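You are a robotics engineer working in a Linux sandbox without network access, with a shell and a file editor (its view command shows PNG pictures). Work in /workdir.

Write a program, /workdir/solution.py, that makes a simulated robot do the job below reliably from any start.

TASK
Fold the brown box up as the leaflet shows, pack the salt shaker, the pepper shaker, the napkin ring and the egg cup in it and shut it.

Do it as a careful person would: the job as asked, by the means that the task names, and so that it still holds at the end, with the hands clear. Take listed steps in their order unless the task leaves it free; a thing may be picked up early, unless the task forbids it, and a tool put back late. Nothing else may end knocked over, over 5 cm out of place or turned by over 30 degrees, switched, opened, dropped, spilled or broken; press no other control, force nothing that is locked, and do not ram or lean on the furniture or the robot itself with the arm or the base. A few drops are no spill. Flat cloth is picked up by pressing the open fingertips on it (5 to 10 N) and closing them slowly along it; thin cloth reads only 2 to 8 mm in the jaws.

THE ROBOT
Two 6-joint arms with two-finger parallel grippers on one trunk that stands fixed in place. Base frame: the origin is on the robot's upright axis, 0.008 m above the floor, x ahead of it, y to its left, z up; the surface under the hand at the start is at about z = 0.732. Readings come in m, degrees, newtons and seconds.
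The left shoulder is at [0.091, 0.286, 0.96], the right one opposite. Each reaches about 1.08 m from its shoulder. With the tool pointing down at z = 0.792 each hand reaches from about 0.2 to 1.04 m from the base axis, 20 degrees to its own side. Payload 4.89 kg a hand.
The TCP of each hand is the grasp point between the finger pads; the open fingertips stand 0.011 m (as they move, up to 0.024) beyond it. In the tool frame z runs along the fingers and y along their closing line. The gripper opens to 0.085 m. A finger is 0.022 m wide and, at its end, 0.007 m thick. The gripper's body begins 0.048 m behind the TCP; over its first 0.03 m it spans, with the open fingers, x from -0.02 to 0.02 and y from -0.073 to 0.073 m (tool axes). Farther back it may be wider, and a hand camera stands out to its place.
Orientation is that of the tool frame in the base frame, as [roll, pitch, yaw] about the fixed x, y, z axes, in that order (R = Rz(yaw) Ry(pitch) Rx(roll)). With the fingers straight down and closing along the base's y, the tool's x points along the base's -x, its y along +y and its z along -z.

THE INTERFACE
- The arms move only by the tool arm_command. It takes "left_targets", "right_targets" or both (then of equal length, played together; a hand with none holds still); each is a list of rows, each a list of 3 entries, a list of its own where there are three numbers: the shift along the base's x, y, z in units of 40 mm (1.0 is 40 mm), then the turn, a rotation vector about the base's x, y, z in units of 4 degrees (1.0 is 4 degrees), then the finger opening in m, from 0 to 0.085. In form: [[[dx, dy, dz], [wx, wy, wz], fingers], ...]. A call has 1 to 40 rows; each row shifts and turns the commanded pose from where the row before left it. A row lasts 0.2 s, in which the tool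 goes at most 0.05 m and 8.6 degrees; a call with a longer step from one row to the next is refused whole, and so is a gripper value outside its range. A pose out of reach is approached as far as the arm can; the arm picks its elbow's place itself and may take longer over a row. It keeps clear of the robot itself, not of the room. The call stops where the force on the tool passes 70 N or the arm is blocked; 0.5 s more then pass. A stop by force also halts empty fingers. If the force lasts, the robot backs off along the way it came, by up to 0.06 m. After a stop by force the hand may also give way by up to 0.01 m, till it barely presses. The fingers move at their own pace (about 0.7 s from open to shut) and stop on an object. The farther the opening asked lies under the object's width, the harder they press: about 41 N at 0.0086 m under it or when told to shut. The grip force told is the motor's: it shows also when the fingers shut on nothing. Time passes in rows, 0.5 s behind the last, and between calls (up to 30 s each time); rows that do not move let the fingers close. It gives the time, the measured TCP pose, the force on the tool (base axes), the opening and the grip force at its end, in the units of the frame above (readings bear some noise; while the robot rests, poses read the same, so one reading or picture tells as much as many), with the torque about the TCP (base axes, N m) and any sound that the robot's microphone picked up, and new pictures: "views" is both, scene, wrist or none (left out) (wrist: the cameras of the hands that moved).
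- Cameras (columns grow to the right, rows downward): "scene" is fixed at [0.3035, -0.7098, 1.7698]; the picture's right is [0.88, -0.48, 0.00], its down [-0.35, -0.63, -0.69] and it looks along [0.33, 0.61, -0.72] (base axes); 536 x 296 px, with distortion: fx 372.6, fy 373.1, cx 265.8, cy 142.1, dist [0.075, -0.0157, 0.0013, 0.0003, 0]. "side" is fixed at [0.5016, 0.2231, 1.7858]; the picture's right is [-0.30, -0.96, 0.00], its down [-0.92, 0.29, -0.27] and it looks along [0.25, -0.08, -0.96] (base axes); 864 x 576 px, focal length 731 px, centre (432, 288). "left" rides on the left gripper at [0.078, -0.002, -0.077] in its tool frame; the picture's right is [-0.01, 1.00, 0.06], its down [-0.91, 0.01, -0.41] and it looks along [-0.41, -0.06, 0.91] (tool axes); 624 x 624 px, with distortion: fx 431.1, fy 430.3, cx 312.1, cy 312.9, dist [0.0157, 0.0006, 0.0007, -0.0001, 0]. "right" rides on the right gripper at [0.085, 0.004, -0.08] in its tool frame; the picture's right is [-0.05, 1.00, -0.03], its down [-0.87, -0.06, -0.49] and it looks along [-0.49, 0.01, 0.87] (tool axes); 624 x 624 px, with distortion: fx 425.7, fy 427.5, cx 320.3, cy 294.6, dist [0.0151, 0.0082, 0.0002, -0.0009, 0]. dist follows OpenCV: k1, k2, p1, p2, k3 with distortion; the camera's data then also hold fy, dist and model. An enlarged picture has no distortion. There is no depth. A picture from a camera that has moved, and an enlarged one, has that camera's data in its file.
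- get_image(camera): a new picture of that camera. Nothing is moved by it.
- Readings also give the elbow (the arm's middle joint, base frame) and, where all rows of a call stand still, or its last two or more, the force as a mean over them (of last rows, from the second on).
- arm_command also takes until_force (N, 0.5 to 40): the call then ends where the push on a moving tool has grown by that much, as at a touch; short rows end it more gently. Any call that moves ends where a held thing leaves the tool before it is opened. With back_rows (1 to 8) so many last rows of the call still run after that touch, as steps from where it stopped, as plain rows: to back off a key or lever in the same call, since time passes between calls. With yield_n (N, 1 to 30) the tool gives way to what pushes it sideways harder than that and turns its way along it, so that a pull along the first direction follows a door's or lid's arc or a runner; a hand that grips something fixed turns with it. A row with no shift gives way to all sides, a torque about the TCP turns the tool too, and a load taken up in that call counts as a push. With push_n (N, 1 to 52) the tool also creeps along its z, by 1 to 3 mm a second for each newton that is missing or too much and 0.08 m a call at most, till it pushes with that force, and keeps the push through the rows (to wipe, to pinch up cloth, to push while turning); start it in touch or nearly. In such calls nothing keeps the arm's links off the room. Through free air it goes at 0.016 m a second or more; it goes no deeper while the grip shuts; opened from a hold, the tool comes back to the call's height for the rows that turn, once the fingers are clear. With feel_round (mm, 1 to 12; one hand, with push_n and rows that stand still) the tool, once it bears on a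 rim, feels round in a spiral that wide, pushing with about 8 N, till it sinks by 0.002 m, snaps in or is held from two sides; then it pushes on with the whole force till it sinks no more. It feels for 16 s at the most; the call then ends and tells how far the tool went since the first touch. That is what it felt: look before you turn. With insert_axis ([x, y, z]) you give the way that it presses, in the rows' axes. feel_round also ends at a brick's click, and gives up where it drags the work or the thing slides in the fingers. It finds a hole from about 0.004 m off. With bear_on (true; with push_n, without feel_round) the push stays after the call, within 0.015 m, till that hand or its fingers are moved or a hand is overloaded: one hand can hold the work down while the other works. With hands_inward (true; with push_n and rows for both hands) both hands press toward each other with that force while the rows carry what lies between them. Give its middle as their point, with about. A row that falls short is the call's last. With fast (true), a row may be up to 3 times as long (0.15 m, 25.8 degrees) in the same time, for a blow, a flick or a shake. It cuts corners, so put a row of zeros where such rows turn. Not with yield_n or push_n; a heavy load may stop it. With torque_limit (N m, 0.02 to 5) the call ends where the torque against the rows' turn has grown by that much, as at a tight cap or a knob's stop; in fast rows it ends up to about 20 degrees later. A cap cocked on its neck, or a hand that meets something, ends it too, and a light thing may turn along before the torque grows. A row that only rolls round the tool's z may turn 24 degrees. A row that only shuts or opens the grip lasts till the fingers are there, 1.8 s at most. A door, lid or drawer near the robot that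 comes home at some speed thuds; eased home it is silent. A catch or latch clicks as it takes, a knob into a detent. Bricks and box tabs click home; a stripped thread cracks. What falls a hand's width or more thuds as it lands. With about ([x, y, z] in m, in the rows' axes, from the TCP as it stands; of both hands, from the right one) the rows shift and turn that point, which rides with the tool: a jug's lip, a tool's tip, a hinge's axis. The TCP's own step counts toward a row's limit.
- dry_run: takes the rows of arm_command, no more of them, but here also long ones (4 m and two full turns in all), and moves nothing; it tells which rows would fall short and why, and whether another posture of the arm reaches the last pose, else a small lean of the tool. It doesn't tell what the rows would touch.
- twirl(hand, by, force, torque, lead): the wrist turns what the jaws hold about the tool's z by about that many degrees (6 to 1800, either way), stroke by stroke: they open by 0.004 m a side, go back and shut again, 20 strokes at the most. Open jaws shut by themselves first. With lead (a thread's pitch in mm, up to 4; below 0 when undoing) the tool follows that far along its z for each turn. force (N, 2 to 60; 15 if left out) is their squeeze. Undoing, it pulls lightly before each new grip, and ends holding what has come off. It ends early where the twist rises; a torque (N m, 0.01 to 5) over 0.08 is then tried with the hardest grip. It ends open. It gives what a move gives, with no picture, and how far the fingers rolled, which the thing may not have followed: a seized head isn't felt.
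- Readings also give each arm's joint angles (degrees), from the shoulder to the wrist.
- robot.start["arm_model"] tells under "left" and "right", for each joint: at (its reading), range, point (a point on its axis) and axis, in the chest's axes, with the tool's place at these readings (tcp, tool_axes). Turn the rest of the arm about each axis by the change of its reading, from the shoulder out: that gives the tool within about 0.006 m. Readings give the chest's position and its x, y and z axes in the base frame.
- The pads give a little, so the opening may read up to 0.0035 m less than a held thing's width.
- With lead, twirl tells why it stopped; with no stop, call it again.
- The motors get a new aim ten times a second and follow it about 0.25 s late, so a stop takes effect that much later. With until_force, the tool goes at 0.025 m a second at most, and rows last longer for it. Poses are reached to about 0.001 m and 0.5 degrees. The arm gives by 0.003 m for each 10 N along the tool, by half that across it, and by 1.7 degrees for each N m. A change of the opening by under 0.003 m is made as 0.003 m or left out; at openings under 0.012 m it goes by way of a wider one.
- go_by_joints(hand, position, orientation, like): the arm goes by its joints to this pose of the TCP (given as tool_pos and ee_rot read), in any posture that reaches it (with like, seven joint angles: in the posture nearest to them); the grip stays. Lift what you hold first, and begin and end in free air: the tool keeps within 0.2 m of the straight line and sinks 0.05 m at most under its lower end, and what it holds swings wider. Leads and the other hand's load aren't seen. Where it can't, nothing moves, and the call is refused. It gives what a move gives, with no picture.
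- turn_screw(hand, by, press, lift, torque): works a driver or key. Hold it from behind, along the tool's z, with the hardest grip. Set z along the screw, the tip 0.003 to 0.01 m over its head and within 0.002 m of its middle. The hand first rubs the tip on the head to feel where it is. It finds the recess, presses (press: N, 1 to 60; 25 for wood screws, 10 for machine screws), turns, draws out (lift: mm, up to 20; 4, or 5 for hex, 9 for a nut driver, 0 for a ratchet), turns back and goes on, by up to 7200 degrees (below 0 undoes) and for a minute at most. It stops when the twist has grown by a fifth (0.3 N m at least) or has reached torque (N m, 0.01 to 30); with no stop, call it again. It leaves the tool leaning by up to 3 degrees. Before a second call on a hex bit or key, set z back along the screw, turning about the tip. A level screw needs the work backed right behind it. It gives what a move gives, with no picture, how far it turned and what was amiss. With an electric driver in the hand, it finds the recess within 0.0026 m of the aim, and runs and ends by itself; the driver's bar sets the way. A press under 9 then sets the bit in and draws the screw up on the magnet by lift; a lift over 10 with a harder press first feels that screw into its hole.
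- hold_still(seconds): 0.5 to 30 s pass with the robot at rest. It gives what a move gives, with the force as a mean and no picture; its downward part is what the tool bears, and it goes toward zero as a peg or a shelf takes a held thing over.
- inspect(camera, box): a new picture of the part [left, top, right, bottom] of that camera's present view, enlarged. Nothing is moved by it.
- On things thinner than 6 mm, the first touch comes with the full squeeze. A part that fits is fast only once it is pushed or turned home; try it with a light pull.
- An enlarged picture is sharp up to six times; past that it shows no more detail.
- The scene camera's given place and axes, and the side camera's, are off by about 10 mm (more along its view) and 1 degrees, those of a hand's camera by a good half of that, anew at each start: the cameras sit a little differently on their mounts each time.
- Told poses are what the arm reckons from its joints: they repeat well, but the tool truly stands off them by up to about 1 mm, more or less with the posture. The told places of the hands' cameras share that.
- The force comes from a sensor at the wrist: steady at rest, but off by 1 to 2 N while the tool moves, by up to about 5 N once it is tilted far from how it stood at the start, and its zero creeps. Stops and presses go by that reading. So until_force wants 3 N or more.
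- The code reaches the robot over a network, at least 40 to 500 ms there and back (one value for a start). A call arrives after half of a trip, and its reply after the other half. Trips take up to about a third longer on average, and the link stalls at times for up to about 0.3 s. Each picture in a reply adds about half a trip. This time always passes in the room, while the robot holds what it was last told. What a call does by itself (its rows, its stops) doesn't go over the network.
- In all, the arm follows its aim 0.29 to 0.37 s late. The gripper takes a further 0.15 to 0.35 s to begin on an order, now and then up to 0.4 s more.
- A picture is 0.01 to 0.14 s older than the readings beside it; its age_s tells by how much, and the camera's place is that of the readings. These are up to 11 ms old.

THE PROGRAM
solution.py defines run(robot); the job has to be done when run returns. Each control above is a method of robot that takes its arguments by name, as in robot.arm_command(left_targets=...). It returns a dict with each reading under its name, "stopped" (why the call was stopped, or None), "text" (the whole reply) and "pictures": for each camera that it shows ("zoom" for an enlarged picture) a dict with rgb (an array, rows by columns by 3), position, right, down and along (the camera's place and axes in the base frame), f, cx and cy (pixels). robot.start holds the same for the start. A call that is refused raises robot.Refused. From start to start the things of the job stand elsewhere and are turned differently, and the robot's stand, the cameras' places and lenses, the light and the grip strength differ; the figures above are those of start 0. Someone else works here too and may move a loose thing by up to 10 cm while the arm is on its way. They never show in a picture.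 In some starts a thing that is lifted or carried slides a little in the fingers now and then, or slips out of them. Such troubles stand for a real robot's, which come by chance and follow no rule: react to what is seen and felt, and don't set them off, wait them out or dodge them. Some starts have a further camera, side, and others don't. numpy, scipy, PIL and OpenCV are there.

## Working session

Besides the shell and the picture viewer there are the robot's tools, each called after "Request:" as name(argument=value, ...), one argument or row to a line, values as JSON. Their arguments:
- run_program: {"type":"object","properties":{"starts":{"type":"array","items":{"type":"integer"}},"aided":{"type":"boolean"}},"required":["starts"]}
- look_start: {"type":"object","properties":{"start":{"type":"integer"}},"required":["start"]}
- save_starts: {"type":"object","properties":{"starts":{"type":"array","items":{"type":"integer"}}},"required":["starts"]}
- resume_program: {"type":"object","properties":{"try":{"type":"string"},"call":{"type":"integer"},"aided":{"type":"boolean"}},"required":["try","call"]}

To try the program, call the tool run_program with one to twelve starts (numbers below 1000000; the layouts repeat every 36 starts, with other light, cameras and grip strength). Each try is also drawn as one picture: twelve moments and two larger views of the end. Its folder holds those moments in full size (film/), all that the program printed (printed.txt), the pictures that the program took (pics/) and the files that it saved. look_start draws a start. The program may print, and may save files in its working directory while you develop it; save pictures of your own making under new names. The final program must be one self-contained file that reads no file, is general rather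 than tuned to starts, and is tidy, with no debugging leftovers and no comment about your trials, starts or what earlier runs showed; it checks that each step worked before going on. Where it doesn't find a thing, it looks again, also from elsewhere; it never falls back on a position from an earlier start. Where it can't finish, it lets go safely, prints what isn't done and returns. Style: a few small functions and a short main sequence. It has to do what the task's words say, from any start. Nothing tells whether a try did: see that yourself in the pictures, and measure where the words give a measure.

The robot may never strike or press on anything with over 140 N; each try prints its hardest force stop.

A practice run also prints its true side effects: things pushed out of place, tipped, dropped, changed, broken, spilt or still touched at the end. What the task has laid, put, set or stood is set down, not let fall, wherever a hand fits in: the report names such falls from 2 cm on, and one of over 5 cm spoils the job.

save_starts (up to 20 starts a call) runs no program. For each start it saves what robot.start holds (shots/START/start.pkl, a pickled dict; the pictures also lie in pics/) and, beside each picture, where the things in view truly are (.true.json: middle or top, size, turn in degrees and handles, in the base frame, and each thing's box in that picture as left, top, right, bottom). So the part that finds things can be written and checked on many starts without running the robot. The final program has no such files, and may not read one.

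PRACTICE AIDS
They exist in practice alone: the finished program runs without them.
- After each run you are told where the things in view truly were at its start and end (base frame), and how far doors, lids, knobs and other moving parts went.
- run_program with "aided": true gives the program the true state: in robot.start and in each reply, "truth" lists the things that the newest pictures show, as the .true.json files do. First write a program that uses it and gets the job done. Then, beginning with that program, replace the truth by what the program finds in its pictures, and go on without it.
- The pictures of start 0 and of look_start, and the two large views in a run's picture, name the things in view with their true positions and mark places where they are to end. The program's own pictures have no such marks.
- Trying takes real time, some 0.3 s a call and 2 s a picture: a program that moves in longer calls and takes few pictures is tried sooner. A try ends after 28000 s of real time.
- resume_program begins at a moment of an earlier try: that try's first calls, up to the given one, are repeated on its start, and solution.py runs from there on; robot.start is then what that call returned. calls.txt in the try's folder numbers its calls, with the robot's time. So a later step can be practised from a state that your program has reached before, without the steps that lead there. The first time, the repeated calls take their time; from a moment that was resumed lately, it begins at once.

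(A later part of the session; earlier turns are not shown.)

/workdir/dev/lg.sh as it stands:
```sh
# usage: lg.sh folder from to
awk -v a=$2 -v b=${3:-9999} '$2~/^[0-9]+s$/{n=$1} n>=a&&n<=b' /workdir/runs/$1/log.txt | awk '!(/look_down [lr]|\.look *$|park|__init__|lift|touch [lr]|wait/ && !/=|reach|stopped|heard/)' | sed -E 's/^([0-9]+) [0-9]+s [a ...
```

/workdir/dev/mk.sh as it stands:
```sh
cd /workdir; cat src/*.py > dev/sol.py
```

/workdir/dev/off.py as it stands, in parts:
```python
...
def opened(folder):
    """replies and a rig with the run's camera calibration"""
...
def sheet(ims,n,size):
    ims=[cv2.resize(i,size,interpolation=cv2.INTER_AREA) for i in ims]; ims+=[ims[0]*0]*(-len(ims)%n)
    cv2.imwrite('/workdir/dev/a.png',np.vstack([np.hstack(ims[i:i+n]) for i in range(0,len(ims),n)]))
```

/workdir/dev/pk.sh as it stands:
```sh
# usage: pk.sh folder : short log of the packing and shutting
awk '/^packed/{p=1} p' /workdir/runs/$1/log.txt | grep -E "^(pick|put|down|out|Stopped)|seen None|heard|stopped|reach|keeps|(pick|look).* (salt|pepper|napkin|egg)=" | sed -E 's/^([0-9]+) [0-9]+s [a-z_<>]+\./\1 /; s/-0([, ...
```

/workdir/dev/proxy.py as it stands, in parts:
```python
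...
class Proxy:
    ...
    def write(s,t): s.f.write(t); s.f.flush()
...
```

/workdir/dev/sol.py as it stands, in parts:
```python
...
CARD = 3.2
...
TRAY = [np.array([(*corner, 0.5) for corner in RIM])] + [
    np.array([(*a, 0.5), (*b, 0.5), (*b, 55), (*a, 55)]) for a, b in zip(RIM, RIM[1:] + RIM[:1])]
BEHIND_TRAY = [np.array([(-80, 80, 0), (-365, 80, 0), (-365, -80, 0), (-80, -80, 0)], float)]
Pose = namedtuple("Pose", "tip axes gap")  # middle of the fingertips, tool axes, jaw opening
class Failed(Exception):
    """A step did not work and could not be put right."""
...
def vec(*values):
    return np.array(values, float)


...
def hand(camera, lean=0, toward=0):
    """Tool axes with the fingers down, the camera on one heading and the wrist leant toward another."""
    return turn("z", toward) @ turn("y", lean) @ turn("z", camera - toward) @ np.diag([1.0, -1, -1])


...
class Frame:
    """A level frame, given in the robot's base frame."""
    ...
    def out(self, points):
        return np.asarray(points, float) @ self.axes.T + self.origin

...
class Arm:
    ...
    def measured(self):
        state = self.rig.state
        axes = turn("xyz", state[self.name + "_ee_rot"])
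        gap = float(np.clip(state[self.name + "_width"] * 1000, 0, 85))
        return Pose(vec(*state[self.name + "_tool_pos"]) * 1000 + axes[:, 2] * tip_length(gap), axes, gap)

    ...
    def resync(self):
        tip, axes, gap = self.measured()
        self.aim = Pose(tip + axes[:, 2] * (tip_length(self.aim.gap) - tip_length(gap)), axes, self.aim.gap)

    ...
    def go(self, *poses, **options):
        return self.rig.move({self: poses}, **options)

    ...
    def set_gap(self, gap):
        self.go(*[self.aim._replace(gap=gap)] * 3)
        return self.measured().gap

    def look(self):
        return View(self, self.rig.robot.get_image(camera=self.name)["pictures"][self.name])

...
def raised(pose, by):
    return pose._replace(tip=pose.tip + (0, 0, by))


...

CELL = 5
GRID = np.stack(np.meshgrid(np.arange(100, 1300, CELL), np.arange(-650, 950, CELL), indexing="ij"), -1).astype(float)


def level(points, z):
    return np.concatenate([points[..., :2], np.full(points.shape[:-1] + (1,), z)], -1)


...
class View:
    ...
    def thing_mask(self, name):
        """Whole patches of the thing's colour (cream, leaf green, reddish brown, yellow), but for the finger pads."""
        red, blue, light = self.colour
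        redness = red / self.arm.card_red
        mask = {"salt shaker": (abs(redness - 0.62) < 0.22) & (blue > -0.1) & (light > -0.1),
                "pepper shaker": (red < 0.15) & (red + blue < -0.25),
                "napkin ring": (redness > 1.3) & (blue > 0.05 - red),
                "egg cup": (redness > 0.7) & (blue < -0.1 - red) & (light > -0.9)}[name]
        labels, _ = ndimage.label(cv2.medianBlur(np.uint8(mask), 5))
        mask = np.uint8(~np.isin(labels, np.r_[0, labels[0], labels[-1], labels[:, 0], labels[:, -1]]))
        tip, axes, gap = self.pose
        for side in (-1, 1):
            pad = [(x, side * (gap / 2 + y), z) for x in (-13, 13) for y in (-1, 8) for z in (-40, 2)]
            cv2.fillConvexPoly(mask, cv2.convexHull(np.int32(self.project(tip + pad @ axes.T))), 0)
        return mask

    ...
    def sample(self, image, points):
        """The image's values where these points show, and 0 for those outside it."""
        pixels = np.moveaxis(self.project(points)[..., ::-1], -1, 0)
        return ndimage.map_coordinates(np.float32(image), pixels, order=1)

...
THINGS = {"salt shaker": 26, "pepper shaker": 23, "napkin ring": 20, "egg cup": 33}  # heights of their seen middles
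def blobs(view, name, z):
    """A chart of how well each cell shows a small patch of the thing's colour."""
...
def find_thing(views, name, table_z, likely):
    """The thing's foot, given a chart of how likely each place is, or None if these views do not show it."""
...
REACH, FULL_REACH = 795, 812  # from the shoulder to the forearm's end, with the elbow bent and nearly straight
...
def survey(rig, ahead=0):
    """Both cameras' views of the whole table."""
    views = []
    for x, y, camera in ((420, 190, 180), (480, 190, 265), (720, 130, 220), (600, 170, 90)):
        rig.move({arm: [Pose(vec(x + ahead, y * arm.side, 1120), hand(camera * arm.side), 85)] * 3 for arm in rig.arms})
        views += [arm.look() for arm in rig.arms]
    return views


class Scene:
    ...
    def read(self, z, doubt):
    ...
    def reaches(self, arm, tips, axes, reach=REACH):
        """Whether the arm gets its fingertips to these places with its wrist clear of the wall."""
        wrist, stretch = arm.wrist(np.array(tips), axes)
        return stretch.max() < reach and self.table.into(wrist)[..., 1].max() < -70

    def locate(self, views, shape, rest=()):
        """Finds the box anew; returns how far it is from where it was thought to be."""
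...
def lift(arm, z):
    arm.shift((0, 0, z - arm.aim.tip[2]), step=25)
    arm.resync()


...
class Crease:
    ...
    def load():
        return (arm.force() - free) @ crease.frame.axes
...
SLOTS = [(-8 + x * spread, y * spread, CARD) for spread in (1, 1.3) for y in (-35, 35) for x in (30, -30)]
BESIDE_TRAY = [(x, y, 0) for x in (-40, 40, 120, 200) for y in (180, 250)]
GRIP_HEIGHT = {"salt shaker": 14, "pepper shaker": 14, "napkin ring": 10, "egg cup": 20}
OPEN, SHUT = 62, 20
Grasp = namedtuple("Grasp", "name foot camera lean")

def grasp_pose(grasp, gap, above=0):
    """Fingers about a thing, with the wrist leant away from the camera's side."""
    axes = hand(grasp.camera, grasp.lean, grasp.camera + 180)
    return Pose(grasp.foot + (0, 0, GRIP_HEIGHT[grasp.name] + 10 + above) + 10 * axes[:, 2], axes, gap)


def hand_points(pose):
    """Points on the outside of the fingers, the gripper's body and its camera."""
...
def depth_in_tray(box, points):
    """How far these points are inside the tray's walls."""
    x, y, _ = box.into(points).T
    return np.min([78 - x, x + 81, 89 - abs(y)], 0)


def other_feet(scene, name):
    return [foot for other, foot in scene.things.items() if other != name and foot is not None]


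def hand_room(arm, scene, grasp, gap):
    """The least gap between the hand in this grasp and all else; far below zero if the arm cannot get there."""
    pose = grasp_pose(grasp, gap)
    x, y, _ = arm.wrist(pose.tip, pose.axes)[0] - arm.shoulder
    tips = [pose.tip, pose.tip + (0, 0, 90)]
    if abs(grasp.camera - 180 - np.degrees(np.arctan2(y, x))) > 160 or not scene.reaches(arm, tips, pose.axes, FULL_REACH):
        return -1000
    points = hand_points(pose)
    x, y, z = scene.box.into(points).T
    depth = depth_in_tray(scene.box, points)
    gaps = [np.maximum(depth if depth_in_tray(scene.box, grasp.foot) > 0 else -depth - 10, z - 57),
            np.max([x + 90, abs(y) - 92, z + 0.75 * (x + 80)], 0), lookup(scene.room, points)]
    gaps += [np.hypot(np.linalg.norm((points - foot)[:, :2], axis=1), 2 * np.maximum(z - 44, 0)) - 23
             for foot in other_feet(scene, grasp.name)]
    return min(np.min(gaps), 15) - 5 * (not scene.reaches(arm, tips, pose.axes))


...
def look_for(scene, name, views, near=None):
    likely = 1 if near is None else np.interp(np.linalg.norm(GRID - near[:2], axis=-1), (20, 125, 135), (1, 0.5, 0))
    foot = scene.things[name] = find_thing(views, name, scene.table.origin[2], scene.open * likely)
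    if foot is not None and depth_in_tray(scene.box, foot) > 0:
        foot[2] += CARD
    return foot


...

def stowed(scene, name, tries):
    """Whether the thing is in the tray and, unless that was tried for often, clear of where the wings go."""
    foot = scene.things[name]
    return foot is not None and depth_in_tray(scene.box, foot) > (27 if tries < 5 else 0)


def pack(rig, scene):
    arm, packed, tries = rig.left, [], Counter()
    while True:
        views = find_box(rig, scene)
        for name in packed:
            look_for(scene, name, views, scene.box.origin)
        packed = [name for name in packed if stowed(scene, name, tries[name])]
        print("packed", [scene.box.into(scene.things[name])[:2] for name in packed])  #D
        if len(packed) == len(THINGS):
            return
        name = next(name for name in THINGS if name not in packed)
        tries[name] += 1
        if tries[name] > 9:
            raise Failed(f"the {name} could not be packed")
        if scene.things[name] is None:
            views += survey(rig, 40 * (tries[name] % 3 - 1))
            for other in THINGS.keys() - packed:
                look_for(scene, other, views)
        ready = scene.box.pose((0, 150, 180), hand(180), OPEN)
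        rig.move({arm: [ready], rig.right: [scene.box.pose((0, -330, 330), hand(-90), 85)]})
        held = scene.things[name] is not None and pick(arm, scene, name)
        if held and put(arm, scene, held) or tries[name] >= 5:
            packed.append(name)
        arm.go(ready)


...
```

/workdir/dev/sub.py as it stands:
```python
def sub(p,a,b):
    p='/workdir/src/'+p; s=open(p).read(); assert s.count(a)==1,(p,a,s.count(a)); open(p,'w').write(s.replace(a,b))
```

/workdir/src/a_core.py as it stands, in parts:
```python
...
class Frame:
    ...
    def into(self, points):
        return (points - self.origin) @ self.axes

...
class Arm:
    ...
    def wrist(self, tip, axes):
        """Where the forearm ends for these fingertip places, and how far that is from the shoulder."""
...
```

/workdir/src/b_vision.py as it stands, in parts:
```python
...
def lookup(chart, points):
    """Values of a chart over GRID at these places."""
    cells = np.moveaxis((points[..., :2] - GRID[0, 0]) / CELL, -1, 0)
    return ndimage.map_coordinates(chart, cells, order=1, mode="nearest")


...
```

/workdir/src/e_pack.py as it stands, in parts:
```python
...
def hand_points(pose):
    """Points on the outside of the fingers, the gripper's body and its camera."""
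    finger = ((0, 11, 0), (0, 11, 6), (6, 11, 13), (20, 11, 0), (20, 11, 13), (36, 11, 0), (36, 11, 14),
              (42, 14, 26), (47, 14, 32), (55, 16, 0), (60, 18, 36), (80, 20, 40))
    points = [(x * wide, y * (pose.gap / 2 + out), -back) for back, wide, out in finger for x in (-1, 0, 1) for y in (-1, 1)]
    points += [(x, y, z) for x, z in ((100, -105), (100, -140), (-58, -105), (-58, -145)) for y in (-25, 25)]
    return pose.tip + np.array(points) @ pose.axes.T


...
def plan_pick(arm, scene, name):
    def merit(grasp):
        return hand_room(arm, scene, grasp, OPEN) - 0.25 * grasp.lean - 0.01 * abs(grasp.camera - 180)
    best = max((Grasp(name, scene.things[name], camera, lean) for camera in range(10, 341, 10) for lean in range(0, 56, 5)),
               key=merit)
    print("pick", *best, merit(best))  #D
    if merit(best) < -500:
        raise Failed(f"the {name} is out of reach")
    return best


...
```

View /workdir/dev/a.png

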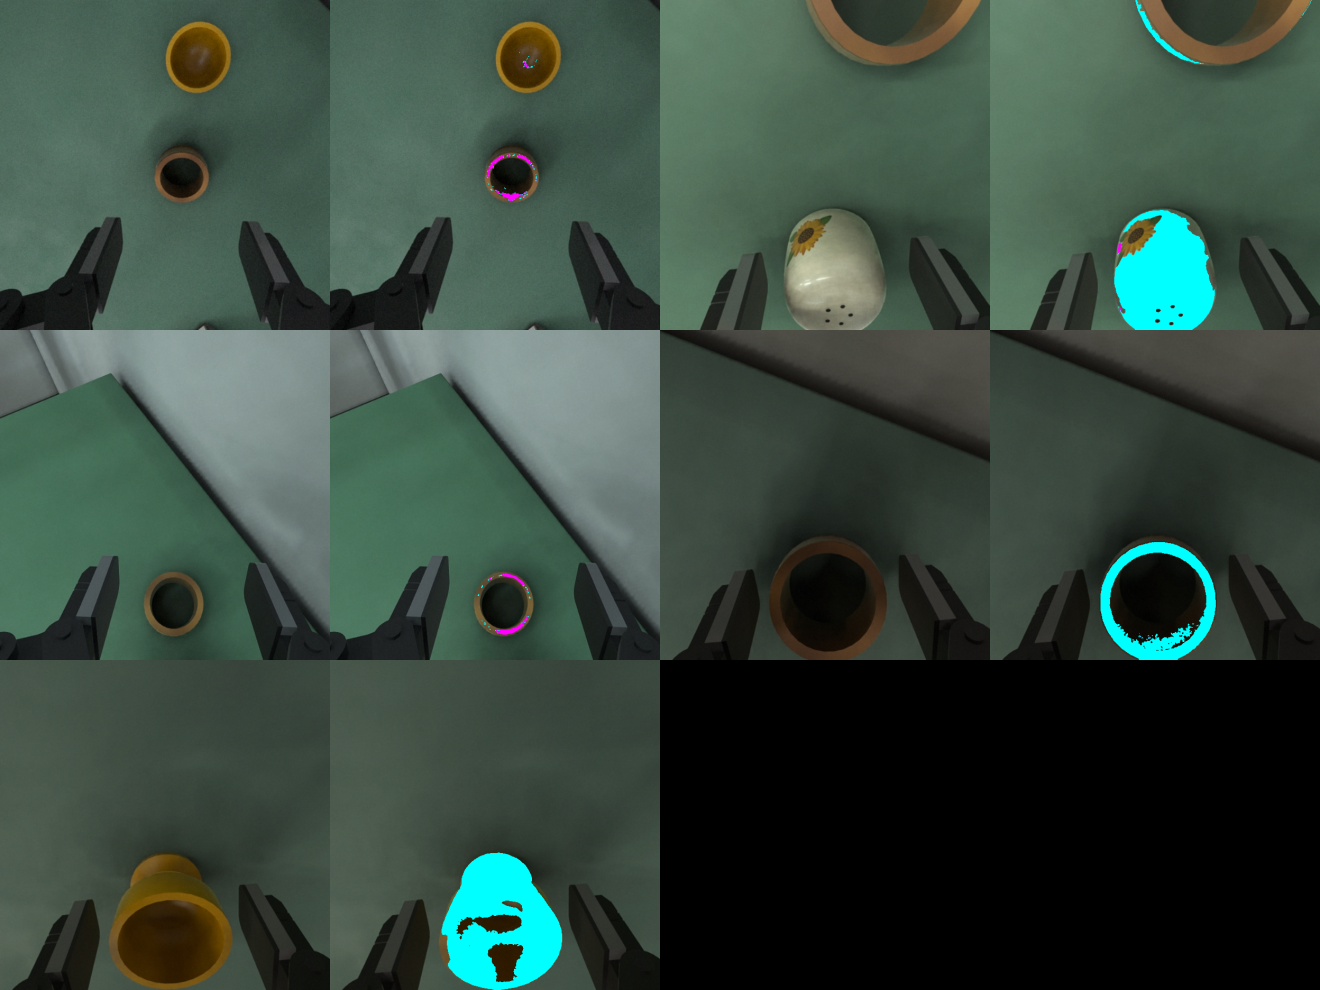

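```bash
cd /workdir/dev && cat > t16.py <<'E'
from off import *
from multiprocessing import Pool
np.set_printoptions(precision=2,linewidth=200)
def job(f):
    R,rig,view,z=opened(f); o=f[:3]+f[9:].rjust(4)
    T=R[0][4]; b=T['brown box']; box=rig.scene.box
    for a in rig.arms:
        V=[v for v in rig.scene.views if v.arm is a]
        floor=box.out(level(np.mgrid[-290:190:10, -80:81:10].reshape(2, -1).T, CARD))
        def col(p):
            c=np.concatenate([[v.sample(ch,p) for ch in v.colour] for v in V],1); return c[:,c[0]>.25]
        card=np.median(col(floor),1)
        def th(k): 
            c=np.array(T[k]['centre'])*1000
            return col(c+level(np.mgrid[-22:23:2,-22:23:2].reshape(2,-1).T,6))
        r=th('napkin ring'); e=th('egg cup')
        if r.shape[1]>50 and a.side==1:
            r=np.median(r,1); e=np.median(e,1)
            o+=' card %s ring %s x%.2f egg %s'%(card,r,r[0]/card[0],e)
    return o
F=[f.split('/')[-1] for f in sorted(glob.glob('../runs/042*')+glob.glob('../runs/039*'))+['036_start12','036_start28']]
F=list({f[4:]:f for f in F}.values())
print('\n'.join(Pool(6).map(job,F)))
E
python t16.py
```

```text
042   0 card [ 0.47 -0.17  0.1 ] ring [ 0.63 -0.47 -0.8 ] x1.33 egg [ 0.54 -0.98 -0.41]
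042  10 card [ 0.46 -0.02  0.14] ring [ 0.63 -0.22 -0.68] x1.38 egg [ 0.59 -0.88 -0.19]
039 109 card [ 0.38 -0.02  0.05] ring [ 0.53 -0.23 -0.75] x1.39 egg [ 0.51 -0.78 -0.39]
039 110 card [ 0.44 -0.06 -0.01] ring [ 0.55 -0.2  -0.8 ] x1.25 egg [ 0.47 -0.59 -0.52]
039 126 card [ 0.46 -0.03 -0.09] ring [ 0.57 -0.25 -1.02] x1.26 egg [ 0.57 -1.04 -0.44]
039  13 card [ 0.34 -0.1  -0.03] ring [ 0.54 -0.36 -0.85] x1.60 egg [ 0.48 -0.89 -0.25]
042 143 card [ 0.41 -0.09  0.1 ] ring [ 0.57 -0.29 -0.71] x1.40 egg [ 0.45 -0.76 -0.26]
039  23 card [ 0.46 -0.08  0.05] ring [ 0.63 -0.16 -0.74] x1.36 egg [ 0.66 -0.84 -0.34]
039  31 card [ 0.35 -0.14  0.15] ring [ 0.55 -0.34 -0.74] x1.59 egg [ 0.48 -0.92 -0.25]
039   9 card [ 0.4  -0.09  0.13] ring [ 0.54 -0.24 -0.62] x1.34 egg [ 0.49 -0.89 -0.28]
042 113 card [ 0.4  -0.12  0.14] ring [ 0.56 -0.33 -0.66] x1.38 egg [ 0.53 -0.94 -0.23]
042 115 card [ 0.49 -0.09 -0.03] ring [ 0.62 -0.3  -0.71] x1.25 egg [ 0.61 -0.94 -0.37]
042 123 card [ 0.41 -0.13  0.1 ] ring [ 0.6  -0.2  -0.66] x1.45 egg [ 0.53 -0.71 -0.26]
042 127 card [ 0.39 -0.28  0.12] ring [ 0.57 -0.44 -0.69] x1.45 egg [ 0.56 -1.56 -0.29]
042 134 card [ 0.39 -0.12  0.02] ring [ 0.51 -0.27 -0.56] x1.32 egg [ 0.5  -1.15 -0.49]
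042 138 card [ 0.37 -0.14 -0.04] ring [ 0.53 -0.29 -0.89] x1.45 egg [ 0.51 -0.98 -0.42]
042 140 card [ 0.4  -0.14 -0.02] ring [ 0.59 -0.44 -0.71] x1.48 egg [ 0.54 -1.03 -0.33]
036  12 card [ 0.38 -0.09 -0.09] ring [ 0.54 -0.39 -0.8 ] x1.41 egg [ 0.42 -1.2  -0.41]
036  28 card [ 0.36 -0.2   0.13] ring [ 0.53 -0.45 -0.74] x1.47 egg [ 0.48 -1.07 -0.34]
```

```bash
cd /workdir/dev && cat > e.py <<'E'
from sub import sub
sub('b_vision.py','''(redness > 1.3) & (blue > 0.05 - red),''','''(red > self.arm.card_red + RT[0]) & (blue > RT[1] - red) & (light < RT[2]),''')
sub('b_vision.py','''CELL = 5
''','''CELL = 5
RT=[.07,0,0]
''')
E
python e.py; sh mk.sh; cd /workdir/dev; nproc; cat > t17.py <<'E'
from off import *
import sol
from multiprocessing import Pool
# evaluates look_for as used in pick and in the tray check
SET=eval(sys.argv[1]); NAMES=[k for k in THINGS if k[0] in sys.argv[2]]
def job(f):
    R,rig,view,z=opened(f); sc=rig.scene; out=[]; seen=set()
    for i,r in enumerate(R):
        if r[0]!='get_image' or 'pack' not in r[3]: continue
        b=r[4]['brown box']; sc.box=Frame(b['centre'][0]*1000,b['centre'][1]*1000,z,b['yaw']-90)
        for k in NAMES:
            c=np.array(r[4][k]['centre'])*1000
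            if 'pick' in r[3]:
                p=np.array(R[i-1][2]['left_tool_pos'])*1000
                if np.linalg.norm(c[:2]-p[:2])>30 or p[2]<z+55: continue
                key=(k,'pick',round(p[2]/20),*np.round(c[:2]/10)); I=[i]; near=c
            elif 'look_down' in r[3] and r[1]['camera']=='left' and depth_in_tray(sc.box,c)>0:
                key=(k,'tray',i); I=[i,i+1]; near=sc.box.origin
                if sum(q[:2]==key[:2] for q in seen)>2: continue
            else: continue
            if key in seen: continue
            seen.add(key); V=[view(j) for j in I]
            for n,t in enumerate(SET):
                if t: sol.RT[:]=t
                p=look_for(sc,k,V,near); B=[blobs(v,k,z+THINGS[k]) for v in V]; d=np.linalg.norm(GRID-c[:2],axis=-1)
                if k[0]=='n': B=[b*(blobs(v,'egg cup',z+20)<.15) for b,v in zip(B,V)]
                out.append((n,k,key[1],f[9:]+':%d'%i,-1 if p is None else np.linalg.norm((p-c)[:2]),np.max(B,0)[d<12].max(),(np.max(B,0)*sc.open)[(d>35)&(d<130)].max()))
    return out
F=[f.split('/')[-1] for f in sorted(glob.glob('../runs/04[2-9]*')+glob.glob('../runs/039*'))+['036_start12','036_start28']]
O=sum(Pool(8).map(job,F),[])
for n,t in enumerate(SET):
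  for k in NAMES:
    for kind in('pick','tray'):
        o=[x for x in O if x[:3]==(n,k,kind)]
        print(t,k[:4],kind,len(o),'bad',' '.join('%s=%d'%x[3:5] for x in o if not 0<=x[4]<8),'| true',*['%d'%(100*v) for v in sorted(x[5] for x in o)[:4]],'| false',*['%d'%(100*v) for v in sorted(x[6] for x in o)[-4:]])
E
time OMP_NUM_THREADS=1 python t17.py "[[.04,0,0],[.06,0,0],[.08,0,0],[.1,0,0],[.06,-.05,.5]]" n
```

```text
2
[0.04, 0, 0] napk pick 36 bad  | true 34 35 35 35 | false 7 7 10 26
[0.04, 0, 0] napk tray 29 bad  | true 48 51 53 54 | false 46 47 52 53
[0.06, 0, 0] napk pick 36 bad  | true 33 34 35 35 | false 7 7 9 19
[0.06, 0, 0] napk tray 29 bad  | true 50 50 52 53 | false 46 49 50 50
[0.08, 0, 0] napk pick 36 bad  | true 33 34 34 34 | false 7 8 9 11
[0.08, 0, 0] napk tray 29 bad  | true 50 52 52 52 | false 49 49 52 54
[0.1, 0, 0] napk pick 36 bad  | true 32 33 33 34 | false 7 7 7 8
[0.1, 0, 0] napk tray 29 bad  | true 51 51 51 51 | false 32 33 36 38
[0.06, -0.05, 0.5] napk pick 36 bad  | true 33 34 35 35 | false 7 9 10 28
[0.06, -0.05, 0.5] napk tray 29 bad  | true 48 49 52 52 | false 46 49 50 50
real	0m58.336s
user	1m51.942s
sys	0m2.652s
```

```bash
cd /workdir/dev && cat > e.py <<'E'
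from sub import sub
sub('b_vision.py','''(red > self.arm.card_red + RT[0]) & (blue > RT[1] - red) & (light < RT[2]),''','''(red > self.arm.card_red + 0.09) & (blue > -red) & (light < 0.2),''')
sub('b_vision.py','''RT=[.07,0,0]
''','')
E
python e.py; sh mk.sh; cd /workdir/dev; cat > t14.py <<'E'
from off import *
np.set_printoptions(precision=0,suppress=True,linewidth=200)
R,rig,view,z=opened('042_start138'); sc=rig.scene; a=rig.left
foot=vec(1080,178,z); print(sc.table.origin,sc.table.yaw,sc.table.into(foot),lookup(sc.room,foot[None]))
for cam in (0,10,20,30,40,50,60,80,100,330,350):
    o=[]
    for lean in (15,25,35,45,55,65):
        p=grasp_pose(Grasp('napkin ring',foot,cam,lean),62); w,s=a.wrist(np.array([p.tip,p.tip+(0,0,90)]),p.axes); x,y,_=w[0]-a.shoulder
        o.append('%d,%d,%d'%(s.max(),sc.table.into(w)[:,1].max(),cam-180-np.degrees(np.arctan2(y,x))))
    print(cam,*o,sep='   ')
I=[i for i,r in enumerate(R) if r[0]=='get_image']
sheet([view(I[-3]).picture['rgb'][...,::-1],cv2.imread(sorted(glob.glob('../runs/042_start138/film/*'))[-1])],2,(560,420))
E
python t14.py; sh pk.sh 042_start10 | grep -v "^down\|set_gap"; sh pk.sh 042_start127 | tail -3;  sh lg.sh 042_start127 455 | grep "close_lid\|wait\|shift" | cut -c1-160
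```

```text
[502. 486. 739.] -12.5 [ 631. -175.   -0.] [172.]
0   885,-66,-173   848,-74,-173   817,-81,-173   800,-86,-172   792,-91,-172   796,-94,-172
10   889,-76,-162   854,-89,-162   825,-102,-161   809,-113,-160   804,-123,-160   809,-130,-159
20   894,-84,-152   862,-104,-151   837,-122,-150   823,-138,-148   820,-152,-147   828,-163,-147
30   901,-92,-141   874,-117,-140   851,-140,-138   840,-161,-137   839,-179,-136   849,-193,-135
40   910,-99,-131   887,-129,-129   869,-156,-127   860,-180,-126   860,-201,-124   872,-218,-123
50   920,-105,-120   903,-138,-118   889,-168,-116   882,-195,-115   883,-218,-113   895,-237,-112
60   931,-109,-110   920,-144,-108   912,-177,-106   907,-206,-104   908,-231,-102   916,-250,-101
80   954,-111,-90   958,-148,-88   963,-183,-86   968,-213,-84   974,-239,-82   984,-260,-81
100   978,-107,-70   997,-141,-68   1016,-173,-66   1036,-202,-65   1056,-226,-63   1080,-246,-62
330   886,-36,154   848,-25,153   817,-14,152   798,-4,151   790,4,150   794,13,149
350   883,-56,175   845,-57,175   813,-58,175   794,-59,175   786,-58,175   789,-58,174
pick salt shaker [806.6 335. 735.6] 180 0 15.0
put [ 22. -35. 3.2] (130, 0) 5.7
pick pepper shaker [1059. 263.5 735.6] 330 35 4.7
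put [-38. -35. 3.2] (200, 35) 5.3
pick napkin ring [746.1 352.2 735.6] 180 0 15.0
put [22. 35. 3.2] (140, 0) 3.0
pick egg cup [626.4 344.7 735.6] 180 0 15.0
put [-38. 35. 3.2] (180, 0) 6.0
out [(0.0), (0.0)]
put [-38. -35. 3.2] (180, 0) 6.0
down [ 0.9 -0.5 0.5]
out [(0.0), (0.0)]
466 close_lid l 236,12,956.4 w0 F1,1,0 r 678,-5,853.8 w0 F0,0,0 
467 close_lid r 663,-5,776.9 w0 F0,0,0 
468 close_lid l 236,12,777.3 w0 F-1,1,-1 lf=64 l=-2 
469 close_lid l 525,3,853.2 w0 F-1,2,2 l=38 lf=58 bw=90 
470 close_lid r 703,-6,913.8 w0 F-1,0,0 lbe=90 rbe=90 
471 close_lid l 518,3,820.7 w0 F0,2,3 l=55 
472 close_lid r 626,-4,893.9 w70 F0,0,0 
473 close_lid r 626,-4,859.0 w70 F0,-1,1 l=59 
474 close_lid l 493,4,850.0 w0 F0,2,0 brown=567,3,740,88,0 
475 close_lid l 430,6,848.6 w85 F1,2,0 
476 close_lid l 466,5,774.3 w85 F0,2,0 
477 close_lid r 602,-3,811.0 w71 F2,0,1 brown=565,3,740,88,0 bw=87 lf=100 l=78 
478 close_lid r 609,-3,804.3 w70 F0,-2,2 brown=568,2,740,88,0 salt=588,35,760,-41,0 pepper=589,-33,760,-164,0 napkin=528,39,755,104,0 egg=527,-32,761,11,0 l=89 
480 close_lid r 609,-4,822.9 w70 F0,0,0 
481 close_lid l 447,5,774.7 w85 F1,1,0 
482 close_lid l 446,6,874.5 w85 F1,2,-2 r 609,-4,922.7 w70 F0,-1,0 
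```

View /workdir/dev/a.png

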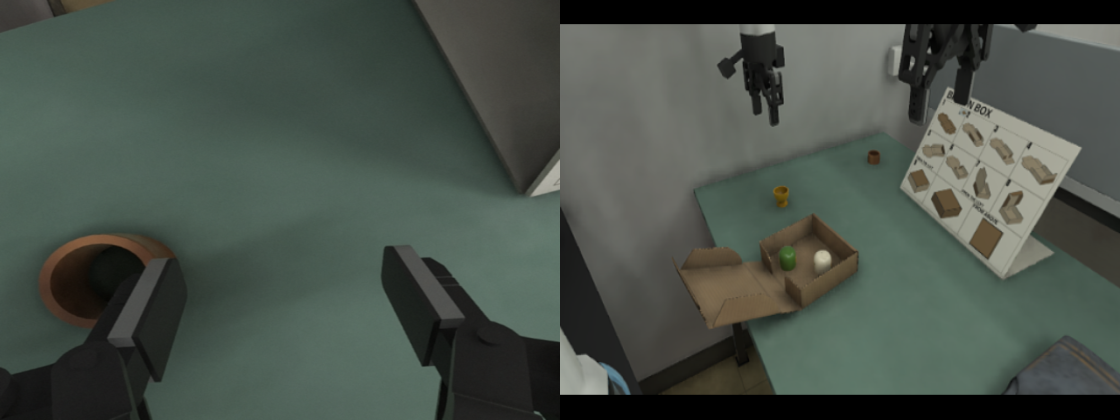

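```bash
cd /workdir/dev && cat > t14.py <<'E'
import pickle,glob,re
for f in sorted(glob.glob('../runs/039*')+glob.glob('../runs/042*')):
    L=open(f+'/log.txt').read()
    m=re.search(r'close_lid l \S+,([\d.]+) .* r \S+,([\d.]+) ',L)
    if not m: continue
    z=float(re.search(r'\ncal \[\s*\S+\s+\S+\s+([\d.]+)',L)[1]); T=pickle.load(open(f+'/replies.pkl','rb'))[-1][4]
    print(f[8:],'%.1f %.1f'%(float(m[1])-z-218,float(m[2])-z-110),'sum %.1f'%(T['brown box lid']['now']+T['brown box back wall']['now']),end=' | ')
E
python t14.py; grep -h "reach\|keeps" ../runs/042*/log.txt | cut -c1-200 | head -5
```

```text
039_start109 0.1 -0.6 sum 180.2 | 039_start110 -0.4 2.4 sum 178.8 | 039_start126 -0.6 0.6 sum 180.3 | 039_start13 -0.4 0.5 sum 180.4 | 039_start23 -0.1 -0.2 sum 180.7 | 039_start31 0.2 -0.4 sum 181.0 | 039_start9 -0.3 0.1 sum 180.2 | 042_start10 -0.3 -1.4 sum 181.7 | 042_start123 -0.3 0.3 sum 180.6 | 042_start127 0.3 5.7 sum 176.9 | 042_start134 0.3 -0.6 sum 181.0 | 042_start140 0.4 0.4 sum 181.2 | 042_start143 -0.9 0.7 sum 179.7 |     raise Failed(f"the {name} is out of reach")
sol.Failed: the napkin ring is out of reach
Stopped: the napkin ring is out of reach. Not done: packing, shutting the box.
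```

```bash
cd /workdir/dev && cat > e.py <<'E'
from sub import sub
sub('c_place.py','''                         hand(camera * arm.side), 85)] * 3 for arm in rig.arms})
    return [arm.look() for arm in rig.arms]
''','''                         hand(camera * arm.side), 85)] * 3 for arm in rig.arms})
    for arm in rig.arms:
        arm.resync()
    return [arm.look() for arm in rig.arms]
''')
s=open('../src/e_pack.py').read()
a=s.index('def hand_room'); b=s.index('def stowed')
s=s[:a]+'''def can_take(arm, scene, grasp, heights, reach=FULL_REACH):
    """Whether the arm gets to these heights above the grasp, and its last joint turns that far."""
    pose = grasp_pose(grasp, OPEN)
    x, y, _ = arm.wrist(pose.tip, pose.axes)[0] - arm.shoulder
    return (abs(grasp.camera - 180 - np.degrees(np.arctan2(y, x))) < 166
            and scene.reaches(arm, [pose.tip + (0, 0, height) for height in heights], pose.axes, reach))


def hand_room(arm, scene, grasp, gap):
    """The least gap between the hand in this grasp and all else, less a toll for a stretched arm."""
    points = hand_points(grasp_pose(grasp, gap))
    x, y, z = scene.box.into(points).T
    depth = depth_in_tray(scene.box, points)
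    gaps = [np.maximum(depth if depth_in_tray(scene.box, grasp.foot) > 0 else -depth - 10, z - 57),
            np.max([x + 90, abs(y) - 92, z + 0.75 * (x + 80)], 0), lookup(scene.room, points)]
    gaps += [np.hypot(np.linalg.norm((points - foot)[:, :2], axis=1), 2 * np.maximum(z - 44, 0)) - 23
             for foot in other_feet(scene, grasp.name)]
    return min(np.min(gaps), 15) - 5 * (not can_take(arm, scene, grasp, (0, CARRY), REACH))


def plan_pick(arm, scene, name):
    def merit(grasp):
        return hand_room(arm, scene, grasp, OPEN) - 0.25 * grasp.lean - 0.01 * abs(grasp.camera - 180)
    grasps = [Grasp(name, scene.things[name], camera, lean) for camera in range(0, 346, 5) for lean in range(0, 61, 5)]
    grasps = [grasp for grasp in grasps if can_take(arm, scene, grasp, (0, CARRY))]
    if not grasps:
        raise Failed(f"the {name} is out of reach")
    print("pick", *max(grasps, key=merit), max(map(merit, grasps)))  #D
    return max(grasps, key=merit)


def way_between(held, goal):
    return [held._replace(foot=foot, camera=camera)
            for foot, camera in zip(np.linspace(held.foot, goal.foot, 7), np.linspace(held.camera, goal.camera, 7))]


def plan_put(arm, scene, held, gap):
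    """The free place in the tray that leaves the opening fingers the most room; if the thing is held too
    aslant for any, a place beside the tray from which it can be taken anew."""
    def merit(goal):
        free = min([np.linalg.norm(goal.foot - foot) - 46 for foot in other_feet(scene, held.name)], default=99)
        room = hand_room(arm, scene, goal, gap)
        room = min(room, 3 * free, 6) if depth_in_tray(scene.box, goal.foot) > 0 else min(room, free / 4) - 18
        return room - 0.005 * abs(goal.camera - held.camera)
    goals = [held._replace(foot=scene.box.out(place), camera=camera)
             for place in SLOTS + BESIDE_TRAY for camera in range(0, 331, 10)]
    for goal in sorted(goals, key=merit, reverse=True):
        if all(can_take(arm, scene, grasp, (0, CARRY)) for grasp in way_between(held, goal)[1:]):
            print("put", scene.box.into(goal.foot), goal[2:], merit(goal))  #D
            return goal
    raise Failed(f"the {held.name} cannot be brought to the box")


def look_for(scene, name, views, near=None):
    likely = 1 if near is None else np.interp(np.linalg.norm(GRID - near[:2], axis=-1), (20, 125, 135), (1, 0.5, 0))
    foot = find_thing(views, name, scene.table.origin[2], scene.open * likely)
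    if foot is not None and depth_in_tray(scene.box, foot) > 0:
        foot[2] += CARD
    return foot


def pick(arm, scene, name):
    """Comes down on the thing, seeing on the way that it is still there; returns the grasp, or None."""
    grasp = plan_pick(arm, scene, name)
    halfway = Pose((arm.aim.tip + grasp_pose(grasp, OPEN, CARRY).tip) / 2,
                   hand(grasp.camera / 2 + 90, grasp.lean / 2, grasp.camera + 180), OPEN)
    arm.go(halfway)
    for above in (CARRY, 42):
        arm.go(*[grasp_pose(grasp, OPEN, above)] * 3)
        foot = scene.things[name] = look_for(scene, name, [arm.look()], grasp.foot)
        print("seen", foot)  #D
        if foot is None or np.linalg.norm(foot - grasp.foot) > 15:
            break
        grasp = grasp._replace(foot=foot)
    else:
        if not arm.go(grasp_pose(grasp, OPEN), step=5, until_force=4) and SHUT + 4 < arm.set_gap(SHUT) < OPEN - 6:
            return grasp
    arm.set_gap(OPEN)
    arm.go(grasp_pose(grasp, OPEN, CARRY), halfway)
    return None


def put(arm, scene, held):
    """Carries the held thing over, sets it down and lets go; returns whether it stayed in the hand till then."""
    gap = arm.measured().gap + 9

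    def holding():
        return arm.measured().gap > SHUT + 4
    for _ in range(3):
        goal = plan_put(arm, scene, held, gap)
        arm.go(*[grasp_pose(grasp, SHUT, CARRY) for grasp in way_between(held, goal)], step=20)
        held, tray_moved = goal, False
        with suppress(Failed):
            tray_moved = scene.locate([each.look() for each in arm.rig.arms], TRAY, BEHIND_TRAY) > 5
        if not (holding() and tray_moved):
            break
    if holding():
        arm.go(grasp_pose(goal, SHUT, -6), step=4, until_force=4)
        print("down", arm.measured().tip - grasp_pose(goal, SHUT).tip)  #D
    arrived = holding()
    scene.things[held.name] = goal.foot if arrived else None
    arm.set_gap(gap)
    lift(arm, scene.box.origin[2] + 110)
    arm.go(raised(arm.aim, 50)._replace(axes=hand(goal.camera / 2 + 90)))
    return arrived


'''+s[b:]
open('../src/e_pack.py','w').write(s)
sub('e_pack.py','''OPEN, SHUT = 62, 20
''','''OPEN, SHUT, CARRY = 62, 20, 80  # jaw openings about a thing, and how high it is carried
''')
sub('e_pack.py','''            look_for(scene, name, views, scene.box.origin)
''','''            foot = look_for(scene, name, views, scene.things[name])
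            if foot is not None:
                scene.things[name] = foot
''')
sub('e_pack.py','''                look_for(scene, other, views)
''','''                scene.things[other] = look_for(scene, other, views)
''')
E
python e.py; sh mk.sh; cd /workdir/dev; OMP_NUM_THREADS=1 python t17.py "[0]" spne; cat > t18.py <<'E'
from off import *
# planning over moved items
np.set_printoptions(precision=0,suppress=True,linewidth=200)
import sol
for f,name,foot in (('042_start138','napkin ring',(1080,178)),('042_start10','pepper shaker',(1138,290)),('042_start115','napkin ring',(738,335)),('042_start113','pepper shaker',(702,610)),('042_start0','egg cup',(862,454))):
    R,rig,view,z=opened(f); sc=rig.scene; b=R[-1][4]['brown box']; sc.box=Frame(b['centre'][0]*1000,b['centre'][1]*1000,z,b['yaw']-90)
    sc.things[name]=vec(*foot,z); t=time.time(); print(f,sc.table.into(sc.things[name]))
    try: plan_put(rig.left,sc,plan_pick(rig.left,sc,name),52)
    except Failed as e: print(e)
    print(round(time.time()-t,1))
E
python t18.py
```

```text
0 salt pick 44 bad  | true 43 46 54 54 | false 3 3 4 5
0 salt tray 48 bad  | true 53 55 55 55 | false 9 10 10 13
0 pepp pick 39 bad  | true 51 51 52 53 | false 4 4 5 5
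0 pepp tray 47 bad  | true 55 55 55 55 | false 12 12 14 14
0 napk pick 36 bad  | true 32 33 33 34 | false 7 7 8 8
0 napk tray 29 bad  | true 51 52 52 52 | false 46 46 48 50
0 egg  pick 31 bad  | true 39 42 42 42 | false 4 5 5 6
0 egg  tray 13 bad  | true 49 51 51 51 | false 13 16 19 19
042_start138 [ 631. -175.   -0.]
pick napkin ring [1080.  178.  739.] 10 45 -9.433627187723587
put [22. 35.  3.] (40, 45) 5.85
0.2
042_start10 [ 751. -257.   -1.]
the pepper shaker is out of reach
0.1
042_start115 [277. -84.   1.]
pick napkin ring [738. 335. 740.] 130 50 1.4220016007530845
put [-38.  35.   3.] (130, 50) 6.0
0.4
042_start113 [430. -70.  -0.]
pick pepper shaker [702. 610. 744.] 90 25 7.367956161701592
put [ 22. -35.   3.] (70, 25) 5.9
0.4
042_start0 [422. -87.   0.]
pick egg cup [862. 454. 732.] 110 25 8.05
put [-38.  35.   3.] (130, 25) 5.9
0.4
```

```bash
cd /workdir/dev && cat > e.py <<'E'
from sub import sub
sub('e_pack.py','range(0, 61, 5)','range(0, 56, 5)')
sub('e_pack.py','''    points = [(x * wide, y * (pose.gap / 2 + out), -back) for back, wide, out in finger for x in (-1, 0, 1) for y in (-1, 1)]
    points += [(x, y, z) for x, z in ((100, -105), (100, -140), (-58, -105), (-58, -145)) for y in (-25, 25)]
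''','''    points = [(x * wide, y * (pose.gap / 2 + out), -back)
              for back, wide, out in finger for x in (-1, 0, 1) for y in (-1, 1)]
    points += [(x, y, -back) for x in (100, -58) for y in (-25, 25) for back in range(105, 146, 10)]
''')
E
python e.py; sh mk.sh; cd /workdir/dev; python t18.py | grep put; ls ../shots/0 ../shots/0/pics | head -20; python -c "
import numpy as np; print(np.load('tables.npy')[:2])"; grep -n "def truth" -A6 kin.py
```

```text
put [31. 46.  3.] (40, 45) 5.85
put [-38.  35.   3.] (130, 50) 5.601074899235854
put [ 22. -35.   3.] (70, 25) 5.9
put [-38.  35.   3.] (130, 25) 5.9
../shots/0:
pics
start.pkl

../shots/0/pics:
000_left.json
000_left.png
000_left.true.json
000_right.json
000_right.png
000_right.true.json
000_scene.json
000_scene.png
000_scene.true.json
000_side.json
000_side.png
000_side.true.json
[[460.59562127 590.48173386 732.          -7.5       ]
 [459.82933277 504.80063314 735.         -14.        ]]
16:def truth(n):
17-    T={}
18-    for f in glob.glob(f'/workdir/shots/{n}/pics/*.true.json'):
19-        for t in json.load(open(f))['things']: T[t['name']]=t
20-    return T
21-def proj(c,P):
22-    d=P-c['position']; w=d@c['along']; x=(d@c['right'])/w; y=(d@c['down'])/w
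```

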